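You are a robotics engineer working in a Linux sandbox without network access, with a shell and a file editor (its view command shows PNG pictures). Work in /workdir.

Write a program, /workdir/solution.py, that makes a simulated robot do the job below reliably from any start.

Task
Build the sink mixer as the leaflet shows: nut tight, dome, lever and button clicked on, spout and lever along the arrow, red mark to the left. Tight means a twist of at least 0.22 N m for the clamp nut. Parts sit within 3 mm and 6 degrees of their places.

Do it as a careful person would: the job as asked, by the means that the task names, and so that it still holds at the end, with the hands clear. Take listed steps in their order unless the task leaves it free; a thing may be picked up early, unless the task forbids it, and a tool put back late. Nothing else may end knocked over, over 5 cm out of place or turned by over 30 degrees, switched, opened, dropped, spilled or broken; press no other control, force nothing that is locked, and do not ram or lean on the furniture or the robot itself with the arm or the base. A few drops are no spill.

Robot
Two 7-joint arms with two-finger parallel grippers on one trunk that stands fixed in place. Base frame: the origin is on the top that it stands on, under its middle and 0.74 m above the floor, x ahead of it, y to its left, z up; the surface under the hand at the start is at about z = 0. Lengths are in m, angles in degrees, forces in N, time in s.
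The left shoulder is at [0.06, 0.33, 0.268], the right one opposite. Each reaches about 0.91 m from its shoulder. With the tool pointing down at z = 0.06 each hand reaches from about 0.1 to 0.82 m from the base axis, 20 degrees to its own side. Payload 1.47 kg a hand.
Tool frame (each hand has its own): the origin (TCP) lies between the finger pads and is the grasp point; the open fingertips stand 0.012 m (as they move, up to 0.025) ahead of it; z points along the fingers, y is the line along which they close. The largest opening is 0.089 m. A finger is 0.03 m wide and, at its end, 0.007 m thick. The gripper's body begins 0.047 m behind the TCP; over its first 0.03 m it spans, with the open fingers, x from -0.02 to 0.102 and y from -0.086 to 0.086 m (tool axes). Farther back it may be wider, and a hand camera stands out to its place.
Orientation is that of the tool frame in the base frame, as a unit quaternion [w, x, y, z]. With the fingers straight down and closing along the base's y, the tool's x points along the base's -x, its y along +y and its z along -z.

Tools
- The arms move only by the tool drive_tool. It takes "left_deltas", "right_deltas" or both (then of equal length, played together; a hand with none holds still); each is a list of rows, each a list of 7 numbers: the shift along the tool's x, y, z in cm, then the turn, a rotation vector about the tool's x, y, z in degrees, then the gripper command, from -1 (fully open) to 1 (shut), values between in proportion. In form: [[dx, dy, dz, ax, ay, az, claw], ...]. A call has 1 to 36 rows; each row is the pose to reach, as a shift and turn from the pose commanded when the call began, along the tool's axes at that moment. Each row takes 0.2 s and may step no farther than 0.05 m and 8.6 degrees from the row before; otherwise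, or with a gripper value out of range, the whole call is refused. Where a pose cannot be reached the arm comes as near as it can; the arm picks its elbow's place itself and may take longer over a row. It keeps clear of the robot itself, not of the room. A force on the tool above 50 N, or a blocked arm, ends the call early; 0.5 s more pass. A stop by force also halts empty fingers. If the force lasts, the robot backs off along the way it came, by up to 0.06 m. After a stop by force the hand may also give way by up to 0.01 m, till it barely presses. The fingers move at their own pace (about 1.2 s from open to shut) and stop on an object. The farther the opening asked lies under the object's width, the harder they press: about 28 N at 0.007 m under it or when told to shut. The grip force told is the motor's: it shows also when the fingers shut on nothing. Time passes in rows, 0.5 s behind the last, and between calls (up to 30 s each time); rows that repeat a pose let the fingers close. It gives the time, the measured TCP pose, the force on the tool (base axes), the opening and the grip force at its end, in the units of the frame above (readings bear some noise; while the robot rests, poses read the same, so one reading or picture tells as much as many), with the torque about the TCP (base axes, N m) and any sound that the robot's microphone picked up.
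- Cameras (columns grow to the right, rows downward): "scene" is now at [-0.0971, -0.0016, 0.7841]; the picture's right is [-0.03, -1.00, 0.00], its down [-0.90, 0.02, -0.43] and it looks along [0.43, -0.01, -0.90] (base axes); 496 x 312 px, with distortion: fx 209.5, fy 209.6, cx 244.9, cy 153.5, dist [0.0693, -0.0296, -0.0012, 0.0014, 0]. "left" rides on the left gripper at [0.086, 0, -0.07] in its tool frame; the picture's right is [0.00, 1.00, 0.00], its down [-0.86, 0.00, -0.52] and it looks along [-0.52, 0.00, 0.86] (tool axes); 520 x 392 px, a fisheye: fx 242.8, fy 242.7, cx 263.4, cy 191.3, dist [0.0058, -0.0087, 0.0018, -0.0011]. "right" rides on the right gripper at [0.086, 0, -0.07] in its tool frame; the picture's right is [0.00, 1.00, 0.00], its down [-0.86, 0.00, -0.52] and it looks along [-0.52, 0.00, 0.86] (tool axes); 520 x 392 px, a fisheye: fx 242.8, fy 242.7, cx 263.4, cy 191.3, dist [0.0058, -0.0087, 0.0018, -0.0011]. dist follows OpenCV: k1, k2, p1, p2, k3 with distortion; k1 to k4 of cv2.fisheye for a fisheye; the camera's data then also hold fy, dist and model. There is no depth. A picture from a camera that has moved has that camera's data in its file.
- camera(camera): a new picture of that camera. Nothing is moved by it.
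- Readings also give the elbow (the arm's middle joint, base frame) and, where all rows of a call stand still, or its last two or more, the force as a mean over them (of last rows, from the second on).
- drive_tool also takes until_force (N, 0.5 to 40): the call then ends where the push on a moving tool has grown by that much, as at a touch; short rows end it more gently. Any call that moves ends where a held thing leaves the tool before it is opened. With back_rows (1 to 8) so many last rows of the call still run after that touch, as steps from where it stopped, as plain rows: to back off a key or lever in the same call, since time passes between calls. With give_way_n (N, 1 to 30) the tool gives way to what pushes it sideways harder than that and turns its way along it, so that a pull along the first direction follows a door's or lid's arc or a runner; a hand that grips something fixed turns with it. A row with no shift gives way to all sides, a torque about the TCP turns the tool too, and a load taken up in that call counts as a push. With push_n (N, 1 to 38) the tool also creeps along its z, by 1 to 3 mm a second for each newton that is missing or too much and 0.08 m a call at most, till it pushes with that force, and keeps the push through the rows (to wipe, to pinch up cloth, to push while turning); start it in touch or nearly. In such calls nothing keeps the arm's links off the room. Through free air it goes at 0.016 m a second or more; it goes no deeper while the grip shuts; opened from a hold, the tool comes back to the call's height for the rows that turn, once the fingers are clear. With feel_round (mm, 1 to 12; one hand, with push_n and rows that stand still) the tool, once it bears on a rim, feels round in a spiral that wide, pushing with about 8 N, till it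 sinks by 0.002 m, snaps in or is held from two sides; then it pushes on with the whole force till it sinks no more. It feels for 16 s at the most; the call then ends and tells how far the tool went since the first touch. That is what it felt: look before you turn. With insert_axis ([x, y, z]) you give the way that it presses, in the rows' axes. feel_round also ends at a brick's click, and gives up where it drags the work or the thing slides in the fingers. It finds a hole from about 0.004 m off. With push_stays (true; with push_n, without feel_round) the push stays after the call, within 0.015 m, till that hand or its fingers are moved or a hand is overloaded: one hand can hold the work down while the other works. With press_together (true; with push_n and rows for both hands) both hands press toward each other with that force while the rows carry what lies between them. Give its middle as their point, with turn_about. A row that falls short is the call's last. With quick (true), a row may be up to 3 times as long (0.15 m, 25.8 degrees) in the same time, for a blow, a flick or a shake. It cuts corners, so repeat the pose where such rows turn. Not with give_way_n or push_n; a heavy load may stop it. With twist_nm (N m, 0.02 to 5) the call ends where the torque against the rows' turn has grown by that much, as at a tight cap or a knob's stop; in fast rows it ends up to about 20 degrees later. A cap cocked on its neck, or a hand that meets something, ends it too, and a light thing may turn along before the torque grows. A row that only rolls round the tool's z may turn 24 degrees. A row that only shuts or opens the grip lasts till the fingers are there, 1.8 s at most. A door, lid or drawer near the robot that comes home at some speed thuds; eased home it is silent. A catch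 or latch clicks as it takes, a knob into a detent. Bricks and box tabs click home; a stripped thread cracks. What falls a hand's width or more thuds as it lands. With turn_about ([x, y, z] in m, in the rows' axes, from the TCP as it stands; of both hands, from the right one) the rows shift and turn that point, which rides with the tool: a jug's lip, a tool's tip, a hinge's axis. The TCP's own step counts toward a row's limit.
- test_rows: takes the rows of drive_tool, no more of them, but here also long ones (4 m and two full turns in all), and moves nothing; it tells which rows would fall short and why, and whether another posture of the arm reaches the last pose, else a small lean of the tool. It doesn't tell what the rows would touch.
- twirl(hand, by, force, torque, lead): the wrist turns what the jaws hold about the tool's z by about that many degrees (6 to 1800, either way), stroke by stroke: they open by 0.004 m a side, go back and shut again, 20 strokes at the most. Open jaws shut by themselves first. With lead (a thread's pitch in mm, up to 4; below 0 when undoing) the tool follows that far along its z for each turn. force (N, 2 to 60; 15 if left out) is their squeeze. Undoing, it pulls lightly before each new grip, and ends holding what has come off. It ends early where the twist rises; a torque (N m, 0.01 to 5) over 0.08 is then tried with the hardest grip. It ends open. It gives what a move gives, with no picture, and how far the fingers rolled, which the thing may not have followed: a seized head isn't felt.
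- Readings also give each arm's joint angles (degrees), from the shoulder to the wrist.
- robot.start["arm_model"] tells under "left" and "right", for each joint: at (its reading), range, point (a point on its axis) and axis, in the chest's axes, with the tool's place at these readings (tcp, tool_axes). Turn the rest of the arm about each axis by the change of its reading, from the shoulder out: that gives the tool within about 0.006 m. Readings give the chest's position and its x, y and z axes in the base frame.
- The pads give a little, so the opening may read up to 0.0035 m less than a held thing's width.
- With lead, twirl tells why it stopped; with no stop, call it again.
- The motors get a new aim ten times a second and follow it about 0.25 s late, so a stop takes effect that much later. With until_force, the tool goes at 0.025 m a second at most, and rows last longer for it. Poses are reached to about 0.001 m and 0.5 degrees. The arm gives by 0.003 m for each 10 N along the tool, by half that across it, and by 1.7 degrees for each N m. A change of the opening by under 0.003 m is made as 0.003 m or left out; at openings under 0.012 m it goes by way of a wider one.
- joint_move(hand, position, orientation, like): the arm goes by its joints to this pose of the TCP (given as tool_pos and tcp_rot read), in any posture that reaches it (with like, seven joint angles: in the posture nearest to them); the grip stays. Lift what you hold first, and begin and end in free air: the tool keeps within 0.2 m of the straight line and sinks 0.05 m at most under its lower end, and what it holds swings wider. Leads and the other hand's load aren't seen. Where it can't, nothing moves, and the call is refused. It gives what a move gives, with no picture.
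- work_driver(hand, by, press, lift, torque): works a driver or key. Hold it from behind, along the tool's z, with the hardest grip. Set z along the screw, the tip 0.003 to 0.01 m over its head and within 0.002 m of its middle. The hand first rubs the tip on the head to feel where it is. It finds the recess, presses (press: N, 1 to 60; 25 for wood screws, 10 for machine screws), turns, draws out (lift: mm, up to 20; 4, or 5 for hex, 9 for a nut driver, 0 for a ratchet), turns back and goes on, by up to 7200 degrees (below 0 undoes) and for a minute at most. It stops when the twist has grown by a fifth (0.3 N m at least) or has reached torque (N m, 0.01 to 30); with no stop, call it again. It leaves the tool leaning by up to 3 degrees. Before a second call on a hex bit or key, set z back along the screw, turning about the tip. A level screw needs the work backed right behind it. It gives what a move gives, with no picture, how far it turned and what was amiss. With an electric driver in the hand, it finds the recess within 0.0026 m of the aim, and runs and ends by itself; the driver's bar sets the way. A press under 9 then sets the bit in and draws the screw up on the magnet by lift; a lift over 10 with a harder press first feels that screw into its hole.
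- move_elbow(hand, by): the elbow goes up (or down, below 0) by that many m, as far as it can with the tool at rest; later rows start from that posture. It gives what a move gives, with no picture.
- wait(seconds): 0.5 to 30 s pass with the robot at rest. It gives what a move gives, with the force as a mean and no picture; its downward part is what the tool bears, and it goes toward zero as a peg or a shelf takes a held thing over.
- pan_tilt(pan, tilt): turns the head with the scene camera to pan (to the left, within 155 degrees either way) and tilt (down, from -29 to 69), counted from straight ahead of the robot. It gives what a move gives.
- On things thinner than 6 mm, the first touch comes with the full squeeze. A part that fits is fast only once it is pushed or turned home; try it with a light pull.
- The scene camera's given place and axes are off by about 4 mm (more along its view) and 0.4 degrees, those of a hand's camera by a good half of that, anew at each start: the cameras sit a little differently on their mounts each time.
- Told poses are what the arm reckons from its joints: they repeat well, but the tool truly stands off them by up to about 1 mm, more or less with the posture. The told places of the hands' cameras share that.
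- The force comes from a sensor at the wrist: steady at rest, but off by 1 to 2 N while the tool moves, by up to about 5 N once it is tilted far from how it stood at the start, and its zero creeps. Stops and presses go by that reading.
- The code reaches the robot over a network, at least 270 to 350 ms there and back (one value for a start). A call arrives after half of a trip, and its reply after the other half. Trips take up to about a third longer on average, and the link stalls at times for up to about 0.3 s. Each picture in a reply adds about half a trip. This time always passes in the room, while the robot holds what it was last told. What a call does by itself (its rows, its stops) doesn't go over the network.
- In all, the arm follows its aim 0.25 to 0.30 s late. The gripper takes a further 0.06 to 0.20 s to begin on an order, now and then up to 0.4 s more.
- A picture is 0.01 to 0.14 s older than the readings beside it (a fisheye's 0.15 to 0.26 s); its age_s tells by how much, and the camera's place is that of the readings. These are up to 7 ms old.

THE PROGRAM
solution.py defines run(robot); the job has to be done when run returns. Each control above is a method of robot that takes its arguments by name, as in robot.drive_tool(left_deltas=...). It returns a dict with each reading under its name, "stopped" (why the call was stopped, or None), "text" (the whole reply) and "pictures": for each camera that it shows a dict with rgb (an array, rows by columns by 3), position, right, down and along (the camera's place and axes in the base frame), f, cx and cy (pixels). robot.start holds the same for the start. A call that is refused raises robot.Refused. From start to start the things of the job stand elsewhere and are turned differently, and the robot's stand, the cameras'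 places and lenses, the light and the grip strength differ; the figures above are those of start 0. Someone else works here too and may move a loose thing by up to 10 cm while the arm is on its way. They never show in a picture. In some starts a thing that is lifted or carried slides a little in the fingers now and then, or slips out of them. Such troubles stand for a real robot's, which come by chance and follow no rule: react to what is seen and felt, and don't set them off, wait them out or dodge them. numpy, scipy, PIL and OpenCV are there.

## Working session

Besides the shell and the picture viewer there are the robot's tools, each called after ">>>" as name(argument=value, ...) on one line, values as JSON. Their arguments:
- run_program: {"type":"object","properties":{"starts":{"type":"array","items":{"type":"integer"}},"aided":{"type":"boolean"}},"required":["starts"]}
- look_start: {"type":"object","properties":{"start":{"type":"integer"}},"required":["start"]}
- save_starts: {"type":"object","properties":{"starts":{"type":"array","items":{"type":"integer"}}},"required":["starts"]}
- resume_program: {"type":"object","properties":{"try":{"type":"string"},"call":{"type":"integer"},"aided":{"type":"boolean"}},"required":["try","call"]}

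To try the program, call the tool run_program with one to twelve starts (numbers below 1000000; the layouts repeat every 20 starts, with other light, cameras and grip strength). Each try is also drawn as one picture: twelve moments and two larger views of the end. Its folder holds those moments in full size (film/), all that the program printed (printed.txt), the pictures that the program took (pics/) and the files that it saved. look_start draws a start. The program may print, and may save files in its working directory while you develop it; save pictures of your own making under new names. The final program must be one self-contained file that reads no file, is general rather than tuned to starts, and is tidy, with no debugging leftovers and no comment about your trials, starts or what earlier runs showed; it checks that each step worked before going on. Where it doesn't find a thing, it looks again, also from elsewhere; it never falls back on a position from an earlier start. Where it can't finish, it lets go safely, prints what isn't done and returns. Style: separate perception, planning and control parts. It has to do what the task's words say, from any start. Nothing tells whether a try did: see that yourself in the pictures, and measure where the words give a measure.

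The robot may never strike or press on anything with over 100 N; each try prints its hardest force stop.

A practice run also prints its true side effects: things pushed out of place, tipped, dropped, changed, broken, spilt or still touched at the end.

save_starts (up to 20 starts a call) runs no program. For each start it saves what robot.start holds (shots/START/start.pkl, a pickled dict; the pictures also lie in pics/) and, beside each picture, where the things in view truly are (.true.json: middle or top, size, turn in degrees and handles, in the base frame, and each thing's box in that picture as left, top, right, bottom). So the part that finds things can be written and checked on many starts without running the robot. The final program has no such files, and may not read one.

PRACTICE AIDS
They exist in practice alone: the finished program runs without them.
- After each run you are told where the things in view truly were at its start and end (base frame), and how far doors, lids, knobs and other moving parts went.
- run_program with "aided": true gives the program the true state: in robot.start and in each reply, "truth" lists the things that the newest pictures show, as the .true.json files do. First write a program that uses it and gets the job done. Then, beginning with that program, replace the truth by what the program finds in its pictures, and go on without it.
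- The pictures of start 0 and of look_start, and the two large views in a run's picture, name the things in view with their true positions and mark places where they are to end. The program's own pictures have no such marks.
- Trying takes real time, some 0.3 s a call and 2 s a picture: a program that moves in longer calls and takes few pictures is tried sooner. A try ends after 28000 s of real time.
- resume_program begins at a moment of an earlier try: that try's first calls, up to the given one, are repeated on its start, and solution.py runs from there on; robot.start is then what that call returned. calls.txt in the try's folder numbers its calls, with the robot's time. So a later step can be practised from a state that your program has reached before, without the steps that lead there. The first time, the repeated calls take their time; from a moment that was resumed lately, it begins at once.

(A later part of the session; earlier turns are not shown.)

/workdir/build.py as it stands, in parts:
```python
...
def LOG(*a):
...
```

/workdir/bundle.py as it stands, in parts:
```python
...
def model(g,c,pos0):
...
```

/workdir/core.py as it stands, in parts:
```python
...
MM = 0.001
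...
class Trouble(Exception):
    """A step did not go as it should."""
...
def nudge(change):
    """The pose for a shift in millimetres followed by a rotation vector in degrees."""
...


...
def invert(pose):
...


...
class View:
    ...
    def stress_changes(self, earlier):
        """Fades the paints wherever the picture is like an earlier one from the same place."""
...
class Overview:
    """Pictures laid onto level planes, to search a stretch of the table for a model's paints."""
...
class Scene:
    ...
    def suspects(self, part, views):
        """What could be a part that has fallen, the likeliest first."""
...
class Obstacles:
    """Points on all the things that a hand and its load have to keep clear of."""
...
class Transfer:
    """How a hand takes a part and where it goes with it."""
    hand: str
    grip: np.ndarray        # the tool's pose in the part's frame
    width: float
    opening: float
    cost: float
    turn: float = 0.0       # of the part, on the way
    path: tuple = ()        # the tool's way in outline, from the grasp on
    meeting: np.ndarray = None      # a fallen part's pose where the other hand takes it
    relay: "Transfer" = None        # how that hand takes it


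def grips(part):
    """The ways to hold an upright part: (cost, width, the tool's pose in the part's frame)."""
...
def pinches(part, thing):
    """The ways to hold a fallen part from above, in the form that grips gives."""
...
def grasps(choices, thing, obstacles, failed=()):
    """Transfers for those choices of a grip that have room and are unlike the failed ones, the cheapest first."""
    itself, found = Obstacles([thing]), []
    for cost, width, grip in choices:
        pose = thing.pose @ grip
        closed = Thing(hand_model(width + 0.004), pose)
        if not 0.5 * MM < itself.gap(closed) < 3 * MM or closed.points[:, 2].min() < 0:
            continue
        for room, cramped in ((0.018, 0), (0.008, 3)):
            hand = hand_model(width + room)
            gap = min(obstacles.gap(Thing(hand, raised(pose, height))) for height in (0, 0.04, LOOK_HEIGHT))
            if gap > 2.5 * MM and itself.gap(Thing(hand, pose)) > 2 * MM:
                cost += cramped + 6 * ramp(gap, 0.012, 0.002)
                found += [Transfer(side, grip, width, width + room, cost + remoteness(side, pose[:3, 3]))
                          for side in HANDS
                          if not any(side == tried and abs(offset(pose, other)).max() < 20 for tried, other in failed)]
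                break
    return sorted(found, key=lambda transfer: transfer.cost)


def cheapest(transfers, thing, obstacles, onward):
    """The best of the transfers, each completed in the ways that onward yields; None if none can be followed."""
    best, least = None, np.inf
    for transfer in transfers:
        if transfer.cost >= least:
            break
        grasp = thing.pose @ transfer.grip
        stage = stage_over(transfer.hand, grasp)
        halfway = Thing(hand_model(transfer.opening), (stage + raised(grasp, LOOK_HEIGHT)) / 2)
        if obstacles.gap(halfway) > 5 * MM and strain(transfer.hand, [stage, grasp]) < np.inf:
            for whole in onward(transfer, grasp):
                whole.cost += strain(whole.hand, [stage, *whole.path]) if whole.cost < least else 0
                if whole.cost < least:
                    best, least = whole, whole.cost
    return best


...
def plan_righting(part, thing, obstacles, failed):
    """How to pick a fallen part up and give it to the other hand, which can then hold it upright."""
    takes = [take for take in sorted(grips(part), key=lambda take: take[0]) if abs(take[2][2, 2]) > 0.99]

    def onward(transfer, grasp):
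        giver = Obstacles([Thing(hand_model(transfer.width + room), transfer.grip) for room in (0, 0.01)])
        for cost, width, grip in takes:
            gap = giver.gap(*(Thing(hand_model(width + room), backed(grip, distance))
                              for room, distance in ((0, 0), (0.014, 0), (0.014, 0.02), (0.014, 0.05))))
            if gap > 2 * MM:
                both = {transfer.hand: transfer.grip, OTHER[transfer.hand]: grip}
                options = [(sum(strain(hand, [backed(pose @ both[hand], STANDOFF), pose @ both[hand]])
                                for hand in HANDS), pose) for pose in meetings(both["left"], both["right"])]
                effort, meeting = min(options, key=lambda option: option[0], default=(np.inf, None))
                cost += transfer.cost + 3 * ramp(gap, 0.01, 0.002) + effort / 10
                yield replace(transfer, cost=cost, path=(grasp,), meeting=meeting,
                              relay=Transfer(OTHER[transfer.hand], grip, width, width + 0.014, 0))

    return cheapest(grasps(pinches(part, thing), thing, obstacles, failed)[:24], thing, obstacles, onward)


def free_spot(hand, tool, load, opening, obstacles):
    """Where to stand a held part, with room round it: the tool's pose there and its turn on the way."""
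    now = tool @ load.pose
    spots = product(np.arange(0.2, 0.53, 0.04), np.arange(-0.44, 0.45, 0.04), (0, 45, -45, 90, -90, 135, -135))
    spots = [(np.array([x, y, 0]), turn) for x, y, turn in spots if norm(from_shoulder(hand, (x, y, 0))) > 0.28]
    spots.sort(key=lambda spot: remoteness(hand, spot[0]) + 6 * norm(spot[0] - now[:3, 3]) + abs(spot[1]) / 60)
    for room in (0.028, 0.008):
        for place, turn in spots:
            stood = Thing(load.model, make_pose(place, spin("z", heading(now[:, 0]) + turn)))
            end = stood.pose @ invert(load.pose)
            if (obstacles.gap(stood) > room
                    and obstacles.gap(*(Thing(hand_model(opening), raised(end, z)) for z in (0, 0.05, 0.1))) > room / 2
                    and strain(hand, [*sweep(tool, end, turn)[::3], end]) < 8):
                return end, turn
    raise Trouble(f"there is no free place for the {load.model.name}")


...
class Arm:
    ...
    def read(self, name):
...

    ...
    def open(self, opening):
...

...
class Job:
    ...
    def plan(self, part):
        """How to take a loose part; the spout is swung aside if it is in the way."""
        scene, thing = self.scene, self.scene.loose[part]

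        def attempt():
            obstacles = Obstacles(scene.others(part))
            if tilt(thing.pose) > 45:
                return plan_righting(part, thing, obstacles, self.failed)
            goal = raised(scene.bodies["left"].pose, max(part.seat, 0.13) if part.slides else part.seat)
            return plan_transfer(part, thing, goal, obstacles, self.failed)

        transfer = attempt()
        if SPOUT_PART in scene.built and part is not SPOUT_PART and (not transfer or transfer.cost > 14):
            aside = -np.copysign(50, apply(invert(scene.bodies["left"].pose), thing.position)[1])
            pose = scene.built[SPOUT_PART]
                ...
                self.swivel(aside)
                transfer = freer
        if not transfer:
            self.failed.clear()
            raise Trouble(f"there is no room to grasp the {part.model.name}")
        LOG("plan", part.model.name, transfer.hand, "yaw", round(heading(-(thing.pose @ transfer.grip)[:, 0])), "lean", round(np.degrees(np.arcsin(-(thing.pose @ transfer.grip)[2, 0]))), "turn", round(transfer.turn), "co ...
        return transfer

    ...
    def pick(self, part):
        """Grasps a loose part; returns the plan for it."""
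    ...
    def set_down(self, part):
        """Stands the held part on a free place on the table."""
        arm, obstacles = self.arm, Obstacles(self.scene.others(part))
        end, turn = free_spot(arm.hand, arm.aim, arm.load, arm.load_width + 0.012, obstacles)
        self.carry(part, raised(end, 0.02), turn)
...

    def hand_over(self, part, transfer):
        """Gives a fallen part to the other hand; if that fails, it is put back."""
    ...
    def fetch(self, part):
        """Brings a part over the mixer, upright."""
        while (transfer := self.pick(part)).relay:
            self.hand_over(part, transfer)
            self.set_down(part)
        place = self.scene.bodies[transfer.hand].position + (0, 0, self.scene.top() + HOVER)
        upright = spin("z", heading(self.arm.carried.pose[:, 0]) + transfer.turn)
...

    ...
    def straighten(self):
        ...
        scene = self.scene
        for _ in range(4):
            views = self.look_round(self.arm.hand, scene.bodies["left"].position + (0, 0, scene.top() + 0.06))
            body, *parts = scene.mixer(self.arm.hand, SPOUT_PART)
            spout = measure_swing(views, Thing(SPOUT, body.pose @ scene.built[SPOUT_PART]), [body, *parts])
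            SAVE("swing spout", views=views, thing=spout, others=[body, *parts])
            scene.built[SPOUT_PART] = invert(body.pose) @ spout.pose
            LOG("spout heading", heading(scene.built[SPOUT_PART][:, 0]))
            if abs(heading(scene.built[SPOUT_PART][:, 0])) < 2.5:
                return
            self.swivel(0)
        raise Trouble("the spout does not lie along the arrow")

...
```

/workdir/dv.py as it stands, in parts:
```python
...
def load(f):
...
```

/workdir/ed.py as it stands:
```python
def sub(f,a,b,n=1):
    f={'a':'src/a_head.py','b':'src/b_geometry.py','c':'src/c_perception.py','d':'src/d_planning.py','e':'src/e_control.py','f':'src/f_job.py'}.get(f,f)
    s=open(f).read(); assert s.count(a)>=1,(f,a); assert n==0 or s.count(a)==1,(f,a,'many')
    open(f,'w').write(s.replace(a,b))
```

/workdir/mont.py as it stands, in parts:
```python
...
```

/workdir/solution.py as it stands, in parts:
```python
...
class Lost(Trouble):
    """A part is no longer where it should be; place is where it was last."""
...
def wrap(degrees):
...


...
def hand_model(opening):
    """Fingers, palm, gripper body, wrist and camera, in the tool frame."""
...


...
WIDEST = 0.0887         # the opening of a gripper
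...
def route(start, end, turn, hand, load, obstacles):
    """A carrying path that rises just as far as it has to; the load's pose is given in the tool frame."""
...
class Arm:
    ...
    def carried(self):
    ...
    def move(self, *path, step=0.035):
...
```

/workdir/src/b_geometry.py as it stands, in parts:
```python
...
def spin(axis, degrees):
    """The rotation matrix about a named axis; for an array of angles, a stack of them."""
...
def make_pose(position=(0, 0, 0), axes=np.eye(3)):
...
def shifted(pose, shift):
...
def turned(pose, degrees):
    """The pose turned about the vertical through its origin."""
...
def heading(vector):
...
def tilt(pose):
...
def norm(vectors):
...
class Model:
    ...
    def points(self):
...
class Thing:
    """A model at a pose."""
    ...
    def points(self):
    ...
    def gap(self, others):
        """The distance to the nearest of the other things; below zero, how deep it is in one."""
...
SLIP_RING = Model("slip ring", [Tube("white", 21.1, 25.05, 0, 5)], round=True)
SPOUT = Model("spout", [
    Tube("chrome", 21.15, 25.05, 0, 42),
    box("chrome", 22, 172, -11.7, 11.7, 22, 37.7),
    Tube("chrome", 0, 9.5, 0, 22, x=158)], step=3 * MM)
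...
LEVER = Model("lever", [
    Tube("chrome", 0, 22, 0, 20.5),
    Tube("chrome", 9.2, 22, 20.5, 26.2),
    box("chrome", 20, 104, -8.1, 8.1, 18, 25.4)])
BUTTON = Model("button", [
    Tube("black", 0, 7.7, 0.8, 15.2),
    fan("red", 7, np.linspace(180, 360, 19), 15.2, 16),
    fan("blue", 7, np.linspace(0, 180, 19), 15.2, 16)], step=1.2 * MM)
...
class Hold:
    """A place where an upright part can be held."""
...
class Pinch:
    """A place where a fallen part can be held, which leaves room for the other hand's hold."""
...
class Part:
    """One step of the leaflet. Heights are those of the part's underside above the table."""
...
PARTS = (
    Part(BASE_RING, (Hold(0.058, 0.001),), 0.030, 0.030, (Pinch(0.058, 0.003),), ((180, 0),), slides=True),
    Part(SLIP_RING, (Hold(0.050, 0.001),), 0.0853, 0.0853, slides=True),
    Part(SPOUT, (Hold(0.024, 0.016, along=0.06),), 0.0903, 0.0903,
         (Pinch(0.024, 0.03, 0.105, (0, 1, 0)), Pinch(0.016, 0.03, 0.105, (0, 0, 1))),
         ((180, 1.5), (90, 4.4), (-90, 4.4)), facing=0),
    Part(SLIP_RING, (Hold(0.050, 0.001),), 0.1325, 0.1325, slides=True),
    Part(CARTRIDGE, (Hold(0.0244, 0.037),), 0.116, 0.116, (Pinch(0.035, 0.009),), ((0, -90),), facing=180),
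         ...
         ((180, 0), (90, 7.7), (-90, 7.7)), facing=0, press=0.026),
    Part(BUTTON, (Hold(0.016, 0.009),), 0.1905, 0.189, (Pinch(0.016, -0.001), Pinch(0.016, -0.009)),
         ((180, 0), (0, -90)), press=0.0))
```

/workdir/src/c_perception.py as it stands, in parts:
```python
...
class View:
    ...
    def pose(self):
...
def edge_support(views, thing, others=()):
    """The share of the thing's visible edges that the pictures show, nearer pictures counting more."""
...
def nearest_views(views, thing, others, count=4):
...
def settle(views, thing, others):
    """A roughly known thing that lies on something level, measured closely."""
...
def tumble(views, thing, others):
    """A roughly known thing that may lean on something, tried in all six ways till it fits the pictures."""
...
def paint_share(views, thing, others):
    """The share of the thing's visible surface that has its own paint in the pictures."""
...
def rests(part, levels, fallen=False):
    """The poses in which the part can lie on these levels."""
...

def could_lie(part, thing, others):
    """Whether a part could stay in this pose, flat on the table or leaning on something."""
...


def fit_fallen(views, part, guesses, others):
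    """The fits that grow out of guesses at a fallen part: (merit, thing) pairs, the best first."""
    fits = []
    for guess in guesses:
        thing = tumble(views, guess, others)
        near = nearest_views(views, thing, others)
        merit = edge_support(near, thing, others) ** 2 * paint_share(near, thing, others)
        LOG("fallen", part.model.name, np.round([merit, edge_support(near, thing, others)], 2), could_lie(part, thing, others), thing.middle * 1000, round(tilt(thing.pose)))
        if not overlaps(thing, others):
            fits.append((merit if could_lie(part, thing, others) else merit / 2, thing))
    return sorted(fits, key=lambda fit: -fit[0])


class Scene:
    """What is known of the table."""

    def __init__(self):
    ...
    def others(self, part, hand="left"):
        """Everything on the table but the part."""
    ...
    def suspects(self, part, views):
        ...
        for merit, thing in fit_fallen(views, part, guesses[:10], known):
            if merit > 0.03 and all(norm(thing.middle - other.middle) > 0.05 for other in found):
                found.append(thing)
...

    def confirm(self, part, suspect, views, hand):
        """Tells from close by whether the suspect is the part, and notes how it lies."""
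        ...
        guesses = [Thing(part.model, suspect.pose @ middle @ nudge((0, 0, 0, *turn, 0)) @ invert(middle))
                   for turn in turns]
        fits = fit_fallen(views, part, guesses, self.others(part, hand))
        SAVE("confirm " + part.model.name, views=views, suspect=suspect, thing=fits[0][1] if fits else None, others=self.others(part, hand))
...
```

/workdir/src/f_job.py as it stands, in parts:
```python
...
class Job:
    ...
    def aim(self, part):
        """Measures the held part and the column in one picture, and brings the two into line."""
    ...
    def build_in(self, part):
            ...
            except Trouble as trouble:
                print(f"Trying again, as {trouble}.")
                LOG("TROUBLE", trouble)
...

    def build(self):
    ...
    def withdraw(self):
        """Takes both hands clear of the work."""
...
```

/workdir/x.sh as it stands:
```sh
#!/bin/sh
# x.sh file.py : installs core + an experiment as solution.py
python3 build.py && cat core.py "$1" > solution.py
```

```bash
cd /workdir; python3 -c "import scipy;print(scipy.__version__)"; python3 - <<'E'
from ed import sub
sub('b','''    Part(SLIP_RING, (Hold(0.050, 0.001),), 0.0853, 0.0853, slides=True),''','''    Part(SLIP_RING, (Hold(0.050, 0.001),), 0.0853, 0.0853, (Pinch(0.050, 0.003),), slides=True),''')
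sub('b','''    Part(SLIP_RING, (Hold(0.050, 0.001),), 0.1325, 0.1325, slides=True),''','''    Part(SLIP_RING, (Hold(0.050, 0.001),), 0.1325, 0.1325, (Pinch(0.050, 0.003),), slides=True),''')
sub('b','''    Part(BUTTON, (Hold(0.016, 0.009),), 0.1905, 0.189, (Pinch(0.016, -0.001), Pinch(0.016, -0.009)),
         ((180, 0), (0, -90)), press=0.0))''','''    Part(BUTTON, (Hold(0.016, 0.007), Hold(0.016, 0.009, cost=3)), 0.1905, 0.189,
         (Pinch(0.016, -0.001), Pinch(0.016, -0.009), Pinch(0.016, 0.008)), ((180, 0), (0, -90)), press=0.0))''')
sub('c','''def could_lie(part, thing, others):''','''def laid_flat(part, pose):
    """The pose set down on the table, and tipped into a way in which the part lies flat if one is near."""
    rolls = spin("z", [0] if part.model in (SPOUT, LEVER) else range(360))
    ups = np.concatenate([rolls @ rest[2, :3] for rest in rests(part, (0,), fallen=True)])
    axes, up = pose[:3, :3], pose[:3, :3] @ ups[np.argmax(ups @ pose[2, :3])]
    if up[2] > 0.9:
        axes = Rotation.align_vectors([(0, 0, 1)], [up])[0].as_matrix() @ axes
    return make_pose((*pose[:2, 3], max(0, -(part.model.points @ axes[2]).min())), axes)


def could_lie(part, thing, others):''')
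s=open('src/c_perception.py').read()
a=s.index('def fit_fallen'); b=s.index('class Scene')
s=s[:a]+'''def fit_fallen(views, part, guesses, others):
    """The fits that grow out of guesses at a fallen part: (merit, thing) pairs, the best first."""
    things, fits = [tumble(views, guess, others) for guess in guesses], []
    things += [settle(views, Thing(part.model, laid_flat(part, thing.pose)), others)
               for thing in things if thing.points[:, 2].min() < 8 * MM]
    for thing in things:
        near = nearest_views(views, thing, others)
        second_best = sorted([0] + [edge_support([view], thing, others) for view in near])[-2]
        merit = second_best ** 2 * paint_share(near, thing, others) * (1 if could_lie(part, thing, others) else 0.5)
        LOG("fallen", part.model.name, np.round([merit, second_best], 2), could_lie(part, thing, others), thing.middle * 1000, round(tilt(thing.pose)))
        if not any(norm(other.position - thing.position) < 0.02 for other in others if other.model in LOOSE_MODELS):
            fits.append((merit, thing))
    return sorted(fits, key=lambda fit: -fit[0])


'''+s[b:]
s=s.replace("LOOSE_MODELS","PART_MODELS")
s=s.replace('''                   for turn in turns]
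''','''                   for turn in turns if part.falls or not any(turn)]
''')
open('src/c_perception.py','w').write(s)
s=open('src/b_geometry.py').read().rstrip('\n')+'\nPART_MODELS = [part.model for part in PARTS]\n\n\n'
open('src/b_geometry.py','w').write(s)

sub('d','''    turn: float = 0.0       # of the part, on the way
''','''    turn: float = None      # of the part, if it goes straight to the mixer
''')
sub('d','''        if not 0.5 * MM < itself.gap(closed) < 3 * MM or closed.points[:, 2].min() < 0:
''','''        if pose[2, 2] > -0.5 or closed.points[:, 2].min() < 0 or not 0.5 * MM < itself.gap(closed) < 3 * MM:
''')
sub('d','''def cheapest(transfers, thing, obstacles, onward):
    """The best of the transfers, each completed in the ways that onward yields; None if none can be followed."""
    best, least = None, np.inf
    for transfer in transfers:
        if transfer.cost >= least:
            break''','''def cheapest(transfers, thing, obstacles, onward, slack=0):
    """The best of the transfers, give or take the slack, each completed in the ways that onward yields."""
    best, least = None, np.inf
    for transfer in transfers:
        if transfer.cost + slack >= least:
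            break''')
sub('d','''    return cheapest(grasps(pinches(part, thing), thing, obstacles, failed)[:24], thing, obstacles, onward)


def free_spot(hand, tool, load, opening, obstacles):
    """Where to stand a held part, with room round it: the tool's pose there and its turn on the way."""
    now = tool @ load.pose
''','''    return cheapest(grasps(pinches(part, thing), thing, obstacles, failed), thing, obstacles, onward, slack=5)


def plan_shift(part, thing, obstacles, failed):
    """How to take a part in any way at all, so as to lay it where there is more room."""
    transfers = grasps([*grips(part), *pinches(part, thing)], thing, obstacles, failed)
    return cheapest(transfers, thing, obstacles, lambda transfer, grasp: [replace(transfer, path=(grasp,))])


def free_spot(part, hand, tool, load, opening, obstacles):
    """Where to put a held part, with room round it: the tool's pose there and its turn on the way."""
    now = laid_flat(part, tool @ load.pose)
''')
sub('d','''            stood = Thing(load.model, make_pose(place, spin("z", heading(now[:, 0]) + turn)))
''','''            stood = Thing(load.model, shifted(turned(now, turn), (place - now[:3, 3]) * (1, 1, 0)))
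''')
sub('f','''        if not transfer:
            self.failed.clear()''','''        transfer = transfer or plan_shift(part, thing, Obstacles(scene.others(part)), self.failed)
        if not transfer:
            self.failed.clear()''')
sub('f','''"turn", round(transfer.turn), "cost"''','''"turn", transfer.turn and round(transfer.turn), "relay" if transfer.relay else "", "cost"''')
sub('f','free_spot(arm.hand, arm.aim','free_spot(part, arm.hand, arm.aim')
sub('f','''        """Stands the held part on a free place on the table."""''','''        """Puts the held part on a free place on the table."""''')
sub('f','''        while (transfer := self.pick(part)).relay:
            self.hand_over(part, transfer)
            self.set_down(part)
        place''','''        for _ in range(4):
            transfer = self.pick(part)
            if transfer.turn is not None:
                break
            if transfer.relay:
                self.hand_over(part, transfer)
            self.set_down(part)
        else:
            raise Trouble(f"there is no way to bring the {part.model.name} to the mixer")
        place''')
E
python3 build.py; python3 t16.py 'runs/049_start328/042*' 'runs/049_start335/059*' 'runs/049_start337/064*' 'runs/049_start335/037*'
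cat > t17.py <<'E'
import sys,time
from dv import *
P={p.model.name:p for p in PARTS}
for pat in sys.argv[1:]:
  for f in sorted(glob.glob(pat)):
    d=load(f); s=d['suspect']; part=P[s.model.name]
    sc=Scene(); sc.others=lambda *a:d['others']
    import core; got=[]; old=core.fit_fallen
    def ff(*a):
        r=old(*a); got.append(r); return r
    core.fit_fallen=ff; core.SAVE=lambda *a,**k:None
    ok=sc.confirm(part,s,d['views'],'left'); core.fit_fallen=old
    print(f.split('start')[1][:7],s.model.name[:6].ljust(6),int(ok),*[ '%.2f t%d z%.1f'%(m,tilt(t.pose),t.points[:,2].min()*1000) for m,t in got[0][:3]],sep=' | ',flush=True)
E
(python3 t17.py 'runs/049_start32*/*confirm*' > /tmp/o1 & python3 t17.py 'runs/049_start33*/*confirm*' 'runs/050*/*confirm*' > /tmp/o2; wait; cat /tmp/o1 /tmp/o2)
```

```text
1.16.1
tart328/042_confirm_dome.pkl [ 206. -227.    8.] 179 pinches 576 grasps 676 [('r', np.float64(-2.4)), ('r', np.float64(-2.4)), ('r', np.float64(-2.4))] plan ('right', np.float64(4.9)) 7.4
rt335/059_confirm_button.pkl [ 268. -298.    7.] 177 pinches 1728 grasps 1536 [('r', np.float64(-2.2)), ('r', np.float64(-2.2)), ('r', np.float64(-2.2))] plan ('right', np.float64(5.8)) 18.8
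rt337/064_confirm_button.pkl [308. -38.   8.] 89 pinches 288 grasps 80 [('r', np.float64(5.2)), ('r', np.float64(5.2)), ('r', np.float64(5.3))] plan None 9.4
tart335/037_confirm_dome.pkl [155. -75.   8.] 179 pinches 576 grasps 654 [('r', np.float64(-1.9)), ('r', np.float64(-1.9)), ('r', np.float64(-1.9))] plan ('right', np.float64(2.3)) 6.0
321/004 | base r | 1 | 0.18 t178 z-1.2 | 0.18 t178 z-1.3 | 0.18 t179 z-0.7
321/015 | slip r | 0
321/017 | slip r | 0
321/018 | slip r | 0 | 0.02 t96 z0.0 | 0.00 t96 z-4.5
321/019 | slip r | 0 | 0.01 t72 z-3.2 | 0.00 t72 z0.0
321/021 | slip r | 0 | 0.03 t96 z0.0 | 0.01 t96 z-2.7
321/025 | spout  | 1 | 0.11 t0 z0.0 | 0.09 t0 z0.0 | 0.04 t178 z0.0
321/027 | spout  | 1 | 0.11 t0 z-1.4 | 0.10 t0 z0.0 | 0.05 t178 z0.0
321/034 | cartri | 1 | 0.30 t89 z0.4 | 0.30 t89 z0.4 | 0.29 t89 z0.4
321/045 | nut    | 1 | 0.50 t0 z0.2 | 0.49 t1 z-0.5 | 0.49 t0 z-0.1
321/052 | dome   | 1 | 0.11 t0 z0.6 | 0.11 t0 z0.6 | 0.10 t2 z-1.4
321/061 | lever  | 0 | 0.02 t75 z-1.9 | 0.01 t101 z-1.6 | 0.01 t89 z-0.0
321/062 | lever  | 0 | 0.05 t98 z5.1 | 0.04 t179 z0.0 | 0.03 t89 z0.0
321/065 | lever  | 0 | 0.02 t171 z-2.3 | 0.02 t180 z0.0 | 0.02 t74 z-0.2
321/070 | button | 1 | 0.25 t0 z1.2 | 0.25 t0 z0.8 | 0.25 t0 z1.2
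321/074 | button | 0 | 0.00 t117 z45.3 | 0.00 t79 z53.8 | 0.00 t43 z53.1
328/004 | base r | 1 | 0.13 t180 z0.0 | 0.12 t180 z0.0 | 0.12 t180 z0.0
328/006 | base r | 0 | 0.03 t57 z25.1 | 0.02 t59 z0.0 | 0.01 t119 z10.8
328/008 | base r | 0 | 0.00 t150 z0.0 | 0.00 t109 z-2.8 | 0.00 t65 z10.9
328/009 | base r | 0 | 0.03 t0 z0.0 | 0.03 t8 z2.7 | 0.01 t79 z0.0
328/013 | slip r | 1 | 0.21 t0 z17.3
328/020 | spout  | 1 | 0.15 t2 z-0.3 | 0.04 t0 z0.0 | 0.03 t170 z-2.8
328/028 | cartri | 1 | 0.42 t0 z29.4 | 0.42 t0 z29.4 | 0.42 t0 z29.4
328/035 | nut    | 1 | 0.58 t0 z-0.1 | 0.57 t0 z0.2 | 0.57 t0 z0.2
328/042 | dome   | 1 | 0.28 t179 z0.0 | 0.28 t179 z0.0 | 0.27 t179 z0.0
335/004 | base r | 1 | 0.24 t38 z-0.1 | 0.24 t38 z-0.2 | 0.23 t38 z0.0
335/011 | slip r | 1 | 0.45 t166 z0.0 | 0.45 t166 z0.2
335/012 | slip r | 0
335/016 | spout  | 1 | 0.13 t0 z-0.9 | 0.11 t0 z0.0 | 0.11 t0 z-0.0
335/023 | cartri | 1 | 0.27 t2 z-0.3 | 0.24 t0 z0.8 | 0.05 t132 z6.3
335/030 | nut    | 1 | 0.61 t0 z0.2 | 0.61 t0 z0.2 | 0.61 t0 z0.2
335/037 | dome   | 1 | 0.25 t179 z-0.5 | 0.25 t178 z-0.5 | 0.24 t179 z-0.6
335/048 | lever  | 1 | 0.15 t91 z28.6 | 0.08 t69 z28.2 | 0.04 t90 z0.1
335/059 | button | 1 | 0.32 t177 z-0.2 | 0.32 t177 z-0.2 | 0.31 t180 z0.0
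337/004 | base r | 1 | 0.22 t0 z-1.1 | 0.21 t0 z-1.1 | 0.21 t0 z-1.1
337/011 | slip r | 1 | 0.41 t1 z-0.5 | 0.39 t0 z0.0
337/018 | spout  | 1 | 0.11 t166 z-0.2 | 0.03 t13 z-3.3 | 0.01 t178 z0.0
337/031 | cartri | 1 | 0.31 t89 z0.1 | 0.31 t89 z0.2 | 0.31 t89 z0.1
337/042 | nut    | 1 | 0.57 t0 z0.2 | 0.57 t0 z0.0 | 0.57 t0 z0.1
337/049 | dome   | 0
337/050 | dome   | 1 | 0.10 t30 z1.3 | 0.09 t31 z1.2 | 0.09 t30 z0.0
337/057 | lever  | 1 | 0.16 t1 z0.6 | 0.15 t0 z-0.0 | 0.08 t163 z16.8
337/064 | button | 1 | 0.33 t89 z0.4 | 0.32 t90 z-0.0 | 0.19 t180 z0.0
214/024 | slip r | 0 | 0.01 t86 z0.0 | 0.00 t86 z-0.8
214/058 | button | 1 | 0.28 t0 z1.8 | 0.28 t1 z1.8 | 0.28 t0 z1.9
411/014 | spout  | 1 | 0.12 t0 z0.0 | 0.12 t0 z-1.9 | 0.05 t178 z0.0
```

```bash
cd /workdir; python3 - <<'E'
from ed import sub
sub('c','''                   for turn in turns if part.falls or not any(turn)]
''','''                   for turn in turns]
''')
sub('c','''        scatter = 0.3 * scatter + 0.7 * best.T @ best / len(best)
''','''        scatter = 0.3 * scatter + 0.7 * best.T @ best / len(best)
    if thing.model is SLIP_RING and tilt(thing.pose) > 90:
        thing = Thing(SLIP_RING, thing.pose @ middle @ nudge((0, 0, 0, 180, 0, 0)) @ invert(middle))
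''')
E
python3 build.py
cat > t18.py <<'E'
import sys,time
from dv import *
import core
P={p.model.name:p for p in PARTS}
for r in sys.argv[1:]:
  r=glob.glob(r)[0]; first=load(r+'/000*')['views'][:8]; seen=set()
  for f in sorted(glob.glob(r+'/*search*')):
    name=f.split('search_')[1][:-4].replace('_',' ')
    if name in seen: continue
    seen.add(name); d=load(f); part=P[name]; t0=time.time()
    for v,e in zip(d['views'],first): v.stress_changes(e)
    sc=Scene(); sc.others=lambda *a:d['others']; o=d['others']
    sc.overview=lambda views: Overview(views, np.array([-0.1, -0.75]), (0.85, 0.75), 3 * MM, [t for t in o if t.model not in PART_MODELS])
    got=[]; old=core.fit_fallen
    def ff(*a):
        r=old(*a); got.extend(r); return r
    core.fit_fallen=ff; S=sc.suspects(part,d['views']); core.fit_fallen=old
    m={id(t):x for x,t in got}
    print(f.split('start')[1][:7],name[:6].ljust(6),*['%.2f %s t%d'%(m[id(t)],(t.middle*1000).round(),tilt(t.pose)) for t in S],int(time.time()-t0),sep=' | ',flush=True)
E
(python3 t18.py 'runs/049_start321' runs/049_start328 runs/050_start411 > /tmp/o1 & python3 t18.py runs/049_start335 runs/049_start337 runs/050_start214 > /tmp/o2; wait; cat /tmp/o1 /tmp/o2 | sed 's/  */ /g')
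```

```text
321/003 | base r | 0.38 [192. -79. 5.] t180 | 15
321/014 | slip r | 0.75 [302. 188. 6.] t9 | 0.03 [ 548. -186. 23.] t58 | 12
321/024 | spout | 0.10 [481. 168. 24.] t0 | 38
321/033 | cartri | 0.34 [510. -86. 17.] t90 | 61
321/044 | nut | 0.22 [ 230. -394. 10.] t0 | 19
321/051 | dome | 0.25 [ 305. -206. 9.] t0 | 0.07 [107. 132. 33.] t128 | 17
321/058 | lever | 31
321/069 | button | 0.26 [ 390. -212. 9.] t0 | 0.07 [ 355. -279. 16.] t145 | 42
328/003 | base r | 0.09 [ 45. -66. 7.] t172 | 12
328/012 | slip r | 0.23 [304. 167. 20.] t2 | 9
328/019 | spout | 0.18 [382. 148. 42.] t167 | 0.08 [327. 143. 24.] t0 | 38
328/027 | cartri | 0.35 [263. -93. 57.] t0 | 40
328/034 | nut | 0.60 [ 278. -216. 13.] t4 | 18
328/041 | dome | 0.36 [ 207. -227. 10.] t176 | 14
411/013 | spout | 0.17 [432. 232. 24.] t0 | 0.05 [438. 178. 36.] t171 | 34
335/003 | base r | 0.13 [241. -1. 22.] t38 | 16
335/010 | slip r | 0.63 [231. 113. 8.] t12 | 0.10 [ 400. -354. 22.] t24 | 11
335/015 | spout | 0.05 [481. 274. 24.] t0 | 36
335/022 | cartri | 0.30 [447. -15. 27.] t0 | 65
335/029 | nut | 0.58 [ 306. -157. 10.] t1 | 20
335/036 | dome | 0.21 [156. -75. 8.] t180 | 0.13 [228. 117. 9.] t0 | 17
335/047 | lever | 0.17 [333. -75. 48.] t90 | 29
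335/058 | button | 0.25 [361. 318. 18.] t177 | 0.15 [ 268. -299. 7.] t177 | 36
337/003 | base r | 0.25 [205. 138. 5.] t180 | 12
337/010 | slip r | 0.58 [372. 341. 3.] t0 | 12
337/017 | spout | 0.17 [228. 152. 37.] t166 | 40
337/030 | cartri | 0.25 [111. -85. 19.] t89 | 75
337/041 | nut | 0.53 [280. -49. 11.] t0 | 18
337/048 | dome | 0.14 [393. -67. 22.] t133 | 18
337/056 | lever | 0.17 [436. -77. 18.] t1 | 0.05 [ 272. -238. 39.] t92 | 32
337/063 | button | 0.25 [309. -37. 7.] t176 | 0.10 [ 282. -120. 17.] t125 | 0.09 [ 360. -357. 33.] t152 | 48
214/023 | slip r | 0.05 [548. -89. 21.] t53 | 0.05 [548. 27. 23.] t53 | 12
214/057 | button | 0.35 [ 392. -174. 9.] t0 | 0.16 [359. 17. 42.] t132 | 0.04 [ 579. -116. 37.] t136 | 40
```

```bash
cd /workdir; sed -i 's/if merit > 0.03 and all/if merit > 0.02 and all/' src/c_perception.py; cat > x5.py <<'E'


class Test(Job):
    def carry(self, part, end, turn):
        if part in self.dropped: return super().carry(part, end, turn)
        self.dropped.append(part); arm, rng = self.arm, self.rng
        if rng.random() > 0.7: return super().carry(part, end, turn)
        turn += float(wrap(heading(end[:, 1]) - heading(arm.aim[:, 1]) - turn))
        path = route(arm.aim, end, turn, hand_model(arm.load_width), arm.load, Obstacles(self.scene.others(part)))
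        k = int(rng.uniform(0.1, 0.95) * len(path)) + 1
        arm.move(*path[:k], step=0.025); load = arm.load
        LOG("DROP", part.model.name, (arm.carried.position - self.scene.bodies["left"].position) * 1000)
        arm.load = None; arm.claw = float(1 - 2 * (arm.load_width + 0.012) / WIDEST)
        arm.move(*(path[k:k + 4] or [arm.aim]), step=0.025); arm.robot.wait(seconds=1)
        raise Lost("dropped", (arm.pose @ load.pose)[:3, 3])
    def build_in(self, part):
        try: super().build_in(part); LOG("RECOVERED")
        except Trouble: LOG("FAILED"); raise
def run(robot):
    job = Test(robot); job.dropped = []
    job.rng = np.random.default_rng(int(abs(robot.start["pictures"]["scene"]["position"][0]) * 1e6))
    try:
        job.build(); print("built")
    except Trouble as t:
        print("FAILED", t)
    job.withdraw()
E
sed -i 's/print(f"Trying again, as {trouble}.")/print(f"Trying again, as {trouble}.")/' src/f_job.py; ./x.sh x5.py; sed -i 's/                print(f"Trying again, as {trouble}.")/                pass/' solution.py
```

```text
(no output)
```

>>> run_program(starts=[500,503,507,512,516,518])

```text
start 500: the program ran to its end; ended at 1409 s after 544 calls; force stops 0; side effects: none; picture: runs/051_start500/film.png
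truly, at the start (base frame, m): base ring middle [0.188, 0.269, 0.005], turned 114.0 degrees; slip ring middle [0.323, 0.41, 0.021], turned -75.0 degrees; swivel spout middle [0.495, 0.35, 0.021], turned -177.0 degrees; slip ring middle [0.347, 0.323, 0.021], turned -75.0 degrees; tap cartridge middle [0.241, -0.167, 0.033], turned -170.0 degrees; clamp nut middle [0.318, -0.307, 0.011], turned -8.0 degrees; dome cover middle [0.119, -0.143, 0.008], turned -8.0 degrees; tap lever middle [0.379, -0.15, 0.014], turned -106.0 degrees; index button middle [0.314, -0.24, 0.008], turned 18.0 degrees; ring rest middle [0.335, 0.367, 0.012], turned -75.0 degrees; mixer leaflet middle [0.662, 0.045, 0.133], turned -91.0 degrees
truly, at the end (base frame, m): base ring middle [0.36, 0.05, 0.035], turned 131.0 degrees; slip ring middle [0.36, 0.05, 0.135], turned -73.0 degrees; swivel spout middle [0.287, 0.049, 0.109], turned -89.0 degrees; slip ring middle [0.36, 0.05, 0.088], turned -75.0 degrees; tap cartridge middle [0.265, -0.115, 0.017], turned -76.0 degrees; clamp nut middle [0.318, -0.307, 0.011], turned -8.0 degrees; dome cover middle [0.119, -0.143, 0.008], turned -8.0 degrees; tap lever middle [0.379, -0.15, 0.014], turned -106.0 degrees; index button middle [0.314, -0.24, 0.008], turned 18.0 degrees; ring rest middle [0.335, 0.367, 0.012], turned -75.0 degrees
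FAILED the cartridge could not be built in

start 503: the program ran to its end; ended at 1545 s after 592 calls; force stops 0; side effects: none; picture: runs/051_start503/film.png
truly, at the start (base frame, m): base ring middle [0.159, 0.249, 0.005], turned -26.0 degrees; slip ring middle [0.32, 0.301, 0.021], turned -84.0 degrees; swivel spout middle [0.416, 0.165, 0.021], turned -180.0 degrees; slip ring middle [0.33, 0.211, 0.021], turned -84.0 degrees; tap cartridge middle [0.112, -0.07, 0.033], turned -9.0 degrees; clamp nut middle [0.188, -0.357, 0.011], turned -125.0 degrees; dome cover middle [0.327, 0.103, 0.008], turned -161.0 degrees; tap lever middle [0.335, -0.354, 0.014], turned -11.0 degrees; index button middle [0.32, -0.222, 0.008], turned 60.0 degrees; ring rest middle [0.325, 0.256, 0.012], turned -84.0 degrees; mixer leaflet middle [0.611, -0.04, 0.133], turned -88.0 degrees
truly, at the end (base frame, m): base ring middle [0.31, -0.05, 0.035], turned -8.0 degrees; slip ring middle [0.31, -0.05, 0.135], turned -132.0 degrees; swivel spout middle [0.237, -0.049, 0.109], turned -91.0 degrees; slip ring middle [0.31, -0.05, 0.088], turned 70.0 degrees; tap cartridge middle [0.309, -0.05, 0.149], turned -90.0 degrees; clamp nut middle [0.31, -0.05, 0.15], turned -167.0 degrees; dome cover middle [0.31, -0.05, 0.159], turned -158.0 degrees; tap lever middle [0.292, -0.249, 0.014], turned -44.0 degrees; index button middle [0.359, -0.252, 0.008], turned 44.0 degrees; ring rest middle [0.325, 0.256, 0.012], turned -84.0 degrees
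FAILED the lever could not be built in

start 507: the program ran to its end; ended at 1938 s after 737 calls; force stops 0; side effects: none; picture: runs/051_start507/film.png
truly, at the start (base frame, m): base ring middle [0.483, 0.296, 0.005], turned 13.0 degrees; slip ring middle [0.21, 0.195, 0.021], turned -55.0 degrees; swivel spout middle [0.487, 0.013, 0.021], turned 12.0 degrees; slip ring middle [0.262, 0.122, 0.021], turned -55.0 degrees; tap cartridge middle [0.179, -0.106, 0.033], turned -144.0 degrees; clamp nut middle [0.284, -0.466, 0.011], turned -109.0 degrees; dome cover middle [0.257, -0.277, 0.008], turned 60.0 degrees; tap lever middle [0.455, -0.323, 0.014], turned -62.0 degrees; index button middle [0.291, -0.341, 0.008], turned 173.0 degrees; ring rest middle [0.236, 0.158, 0.012], turned -55.0 degrees; mixer leaflet middle [0.664, -0.095, 0.133], turned -91.0 degrees
truly, at the end (base frame, m): base ring middle [0.36, -0.1, 0.035], turned 7.0 degrees; slip ring middle [0.36, -0.1, 0.088], turned -62.0 degrees; swivel spout middle [0.287, -0.099, 0.109], turned -91.0 degrees; slip ring middle [0.36, -0.1, 0.135], turned -162.0 degrees; tap cartridge middle [0.359, -0.1, 0.149], turned -90.0 degrees; clamp nut middle [0.36, -0.1, 0.15], turned -105.0 degrees; dome cover middle [0.36, -0.1, 0.159], turned 111.0 degrees; tap lever middle [0.319, -0.1, 0.183], turned -90.0 degrees; index button middle [0.36, -0.1, 0.197], turned -90.0 degrees
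built

start 512: the program ran to its end; ended at 2027 s after 732 calls; force stops 0; side effects: none; picture: runs/051_start512/film.png
truly, at the start (base frame, m): base ring middle [0.205, -0.037, 0.005], turned 20.0 degrees; slip ring middle [0.411, 0.291, 0.021], turned -122.0 degrees; swivel spout middle [0.552, 0.261, 0.021], turned 158.0 degrees; slip ring middle [0.362, 0.215, 0.021], turned -122.0 degrees; tap cartridge middle [0.221, 0.086, 0.033], turned 64.0 degrees; clamp nut middle [0.284, -0.367, 0.011], turned -73.0 degrees; dome cover middle [0.496, -0.047, 0.008], turned -74.0 degrees; tap lever middle [0.421, -0.293, 0.014], turned -180.0 degrees; index button middle [0.256, -0.21, 0.008], turned 3.0 degrees; ring rest middle [0.386, 0.253, 0.012], turned -122.0 degrees; mixer leaflet middle [0.651, -0.104, 0.133], turned -90.0 degrees
truly, at the end (base frame, m): base ring middle [0.36, -0.05, 0.035], turned 15.0 degrees; slip ring middle [0.36, -0.05, 0.135], turned -122.0 degrees; swivel spout middle [0.287, -0.05, 0.109], turned -90.0 degrees; slip ring middle [0.36, -0.05, 0.088], turned -167.0 degrees; clamp nut middle [0.36, -0.05, 0.15], turned -74.0 degrees; dome cover middle [0.36, -0.05, 0.159], turned -88.0 degrees; tap lever middle [0.318, -0.049, 0.183], turned -91.0 degrees; index button middle [0.252, -0.296, 0.008], turned -102.0 degrees; ring rest middle [0.386, 0.253, 0.012], turned -122.0 degrees
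FAILED the button could not be built in

start 516: the program ran to its end; ended at 605 s after 256 calls; force stops 0; side effects: none; picture: runs/051_start516/film.png
truly, at the start (base frame, m): base ring middle [0.181, -0.058, 0.005], turned -55.0 degrees; slip ring middle [0.279, 0.214, 0.021], turned -76.0 degrees; swivel spout middle [0.456, 0.198, 0.021], turned -9.0 degrees; slip ring middle [0.3, 0.127, 0.021], turned -76.0 degrees; tap cartridge middle [0.309, -0.21, 0.033], turned 162.0 degrees; clamp nut middle [0.283, -0.422, 0.011], turned 8.0 degrees; dome cover middle [0.322, -0.332, 0.008], turned -37.0 degrees; tap lever middle [0.531, -0.29, 0.014], turned 120.0 degrees; index button middle [0.468, -0.414, 0.008], turned -124.0 degrees; mixer leaflet middle [0.623, 0.003, 0.133], turned -92.0 degrees; ring rest middle [0.29, 0.171, 0.012], turned -76.0 degrees
truly, at the end (base frame, m): base ring middle [0.36, -0.05, 0.035], turned -45.0 degrees; slip ring middle [0.36, -0.05, 0.088], turned -43.0 degrees; swivel spout middle [0.394, 0.173, 0.019], turned -107.0 degrees; slip ring middle [0.3, 0.127, 0.021], turned -76.0 degrees; tap cartridge middle [0.309, -0.21, 0.033], turned 162.0 degrees; clamp nut middle [0.283, -0.422, 0.011], turned 8.0 degrees; dome cover middle [0.322, -0.332, 0.008], turned -37.0 degrees; tap lever middle [0.531, -0.29, 0.014], turned 120.0 degrees; index button middle [0.468, -0.414, 0.008], turned -124.0 degrees
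FAILED the spout could not be built in

start 518: the program ran to its end; ended at 3989 s after 1425 calls; force stops 0; side effects: none; picture: runs/051_start518/film.png
truly, at the start (base frame, m): base ring middle [0.483, 0.092, 0.005], turned 78.0 degrees; slip ring middle [0.235, 0.28, 0.021], turned -79.0 degrees; swivel spout middle [0.562, 0.266, 0.021], turned -120.0 degrees; slip ring middle [0.252, 0.191, 0.021], turned -79.0 degrees; tap cartridge middle [0.421, -0.143, 0.033], turned -25.0 degrees; clamp nut middle [0.276, -0.335, 0.011], turned -140.0 degrees; dome cover middle [0.482, -0.059, 0.008], turned -174.0 degrees; tap lever middle [0.266, -0.181, 0.014], turned -70.0 degrees; index button middle [0.357, -0.387, 0.008], turned 95.0 degrees; mixer leaflet middle [0.636, -0.068, 0.133], turned -91.0 degrees; ring rest middle [0.243, 0.236, 0.012], turned -79.0 degrees
truly, at the end (base frame, m): base ring middle [0.36, 0.0, 0.035], turned 169.0 degrees; slip ring middle [0.36, 0.0, 0.135], turned -80.0 degrees; swivel spout middle [0.287, 0.0, 0.109], turned -90.0 degrees; slip ring middle [0.36, 0.0, 0.088], turned -80.0 degrees; tap cartridge middle [0.359, 0.0, 0.149], turned -91.0 degrees; clamp nut middle [0.36, 0.0, 0.15], turned -142.0 degrees; dome cover middle [0.36, 0.0, 0.159], turned 166.0 degrees; tap lever middle [0.312, -0.001, 0.162], turned -90.0 degrees; index button middle [0.357, -0.387, 0.008], turned 95.0 degrees; ring rest middle [0.243, 0.236, 0.012], turned -79.0 degrees
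FAILED the lever could not be built in
```

```bash
cd /workdir; cat > t12.py <<'E'
import sys,glob,re
for r in sorted(glob.glob(sys.argv[1])):
    print('==',r); row=''; last=''
    for l in open(r+'/log.txt'):
        l=re.sub(' +',' ',l.strip())
        if l.startswith('DROP'): row+=' DROP '+re.sub(r'\.\d*','',l[5:])
        elif l.startswith('TROUBLE') and 'dropped' not in l:
            t=' !'+l[8:].replace('the ','')[:60]; row+=' "' if t==last else t; last=t
        elif l.startswith(('RECOV','FAILED')):
            if 'DROP' in row or '!' in row: print(row,l[:6])
            row=last=''
        elif l.startswith('plan'): row+=' '+re.sub(r'plan .* (l|r)(eft|ight) yaw \S+ lean (\S+) turn (\S+) (relay)? ?cost (\S+)',lambda m:m[1]+m[3]+('R' if m[5] else 'S' if m[4]=='None' else '')+'/'+m[6],l)
        elif l.startswith('test') and 'every' not in l: row+=' <'+l[l.find(':',l.find('('))+1:][:30]+'>'
    print(row)
E
python3 t12.py 'runs/051*' | cut -c1-700
```

```text
== runs/051_start500
 l25/8.9 DROP base ring [-143 182 24 ] l15/6.8 RECOVE
 l0/3.7 DROP spout [60 71 94] l3/5.6 RECOVE
 l0/3.4 DROP slip ring [-24 239 42 ] l7/7.4 RECOVE
 r0/5.4 r15/8.4 DROP cartridge [ -45 -159 75] r0R/3.5 r0R/6.7 r0R/3.9 r0R/4.0 r0R/6.6 !cartridge did not stay in its place r0R/4.1 r0R/4.6 r0R/3.9 r0R/3.9 r0R/2.9 " r0R/4.5 r0R/6.7 r0R/3.6 r0R/4.6 r0R/4.5 " r0R/4.0 r0R/6.6 r0R/5.2 r0R/3.1 r0R/3.2 " r0R/6.6 r0R/4.0 r0R/4.1 r0R/4.4 r0R/4.3 " r0R/4.1 r0R/4.8 r0R/3.5 r0R/3.2 r0R/4.1 " r0R/3.2 r0R/3.4 r0R/4.1 r0R/4.0 r0R/4.2 " r0R/3.6 r0R/3.2 r0R/5.1 r0R/3.4 r0R/4.7 " r0R/3.8 r0R/4.1 r0R/4.1 r0R/4.1 r0R/3.2 " FAILED

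== runs/051_start503
 l25/12.1 DROP base ring [-21 42 164 ] l15R/6.8 r0/3.2 RECOVE
 l0/3.5 DROP slip ring [ 1 24 172 ] r-16/9.4 RECOVE
 l0/4.7 DROP slip ring [ 6 233 42 ] r5/8.5 RECOVE
 r0/11.4 DROP cartridge [ 1 -0 164 ] RECOVE
 r25/9.9 DROP nut [ -43 -109 135 ] r15/6.1 RECOVE
 r0/3.1 DROP dome [ 15 132 55] l-13/6.9 RECOVE
 r0/4.0 DROP lever [ 20 -167 44 ] !there is no room to grasp lever " " " " " " " " FAILED

== runs/051_start507
 l15/7.6 DROP slip ring [-85 168 52 ] l0/2.2 l0/2.2 RECOVE
 l0/4.4 DROP spout [ 93 155 165] l-30/29.0 RECOVE
 l0/3.2 DROP slip ring [-38 88 132 ] r0/6.4 RECOVE
 r0/4.4 r0/5.0 DROP cartridge [ 0 -1 164 ] !cartridge does not show on mixer " !cartridge does not sit right r14/2.6 RECOVE
 r15/5.1 DROP nut [ -30 -146 55 ] r3/6.6 RECOVE
 r15/6.4 DROP dome [ -68 -118 125 ] r0S/0.6 r0/2.4 RECOVE

== runs/051_start512
 r0/2.2 DROP base ring [-87 7 54 ] l-2/9.5 RECOVE
 r15/6.3 DROP nut [ -42 -180 34 ] r0/2.8 RECOVE
 r0/3.1 DROP dome [ -0 0 205 ] RECOVE
 r0/3.3 DROP lever [ 35 -165 34 ] r8/6.7 RECOVE
 r15/7.0 DROP button [-18 -28 214 ] !button does not show on mixer r15R/8.4 r15R/8.1 r15R/7.7 r15R/8.5 r15R/8.1 !button did not stay in its place r15R/7.7 r15R/8.3 r15R/7.9 r15R/8.3 r15R/7.9 " r15R/8.3 r15R/8.1 r15R/7.7 r15R/8.3 r15R/7.8 " r15R/8.3 r15R/7.9 r15R/8.0 r15R/7.7 r15R/8.3 " r15R/8.5 r15R/8.1 r15R/7.7 r15R/8.0 r15R/7.7 " r15R/8.3 r15R/7.9 r15R/8.3 r15R/7.9 r15R/8.3 " r15R/7.9 r15R/8.5 r15R/8.1 r15R/7.7 r15R/8.3 " r15R/7.8 r15R/8.5 r15R/7.7 r15R/8.5 r15R/8.1 " FAILED

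== runs/051_start516
 l0/5.0 DROP slip ring [-20 65 92 ] r-1/6.7 !fingers met something on their way to slip ring r0/6.8 " l-1/7.3 " r-1/8.0 RECOVE
 l0/3.5 DROP spout [ 96 277 25] l0R/2.6 !hands met when passing spout !there is no room to grasp spout " " " " " " " FAILED

== runs/051_start518
 l0/3.8 DROP base ring [ 70 52 165 ] l5/4.9 r8/3.8 r14/6.1 !fingers did not shut on base ring l14/6.7 r9/7.1 " l9/7.0 l0/7.5 !fingers met something on their way to base ring r-7/7.8 l-2/4.7 r8/3.9 r2/3.8 l12/6.3 !fingers did not shut on base ring r8/7.6 l-2/7.8 l2/3.7 l7/7.5 " l-2/8.0 !base ring is no longer where it was seen l0R/4.7 r0/2.3 RECOVE
 l0/3.7 DROP spout [ 84 71 114] l0S/0.7 !spout slipped out of fingers r0/4.3 RECOVE
 l15/9.8 DROP slip ring [-67 149 42 ] l-4/9.1 RECOVE
 l0/5.4 DROP cartridge [ 45 -106 55 ] r0R/-0.3 !cartridge slipped out of fingers r0R/3.2 r0R/-0.7 r0R/1.9 r0R/2.2 r0R/-0.5 !cartridge did not stay in its place r0R/-0.5 r0R/-0.0 r0R/-0.5 r0R/0.1 r0R/-0.5 l0/4.8 l0/3.9 !cartridge slipped out of fingers l0/4.5 RECOVE
 r0/3.4 DROP dome [ 41 -19 204 ] l0/3.5 RECOVE
 r0/3.0 DROP lever [ 0 -0 205 ] !lever does not show on mixer " " " " " " " " FAILED
```

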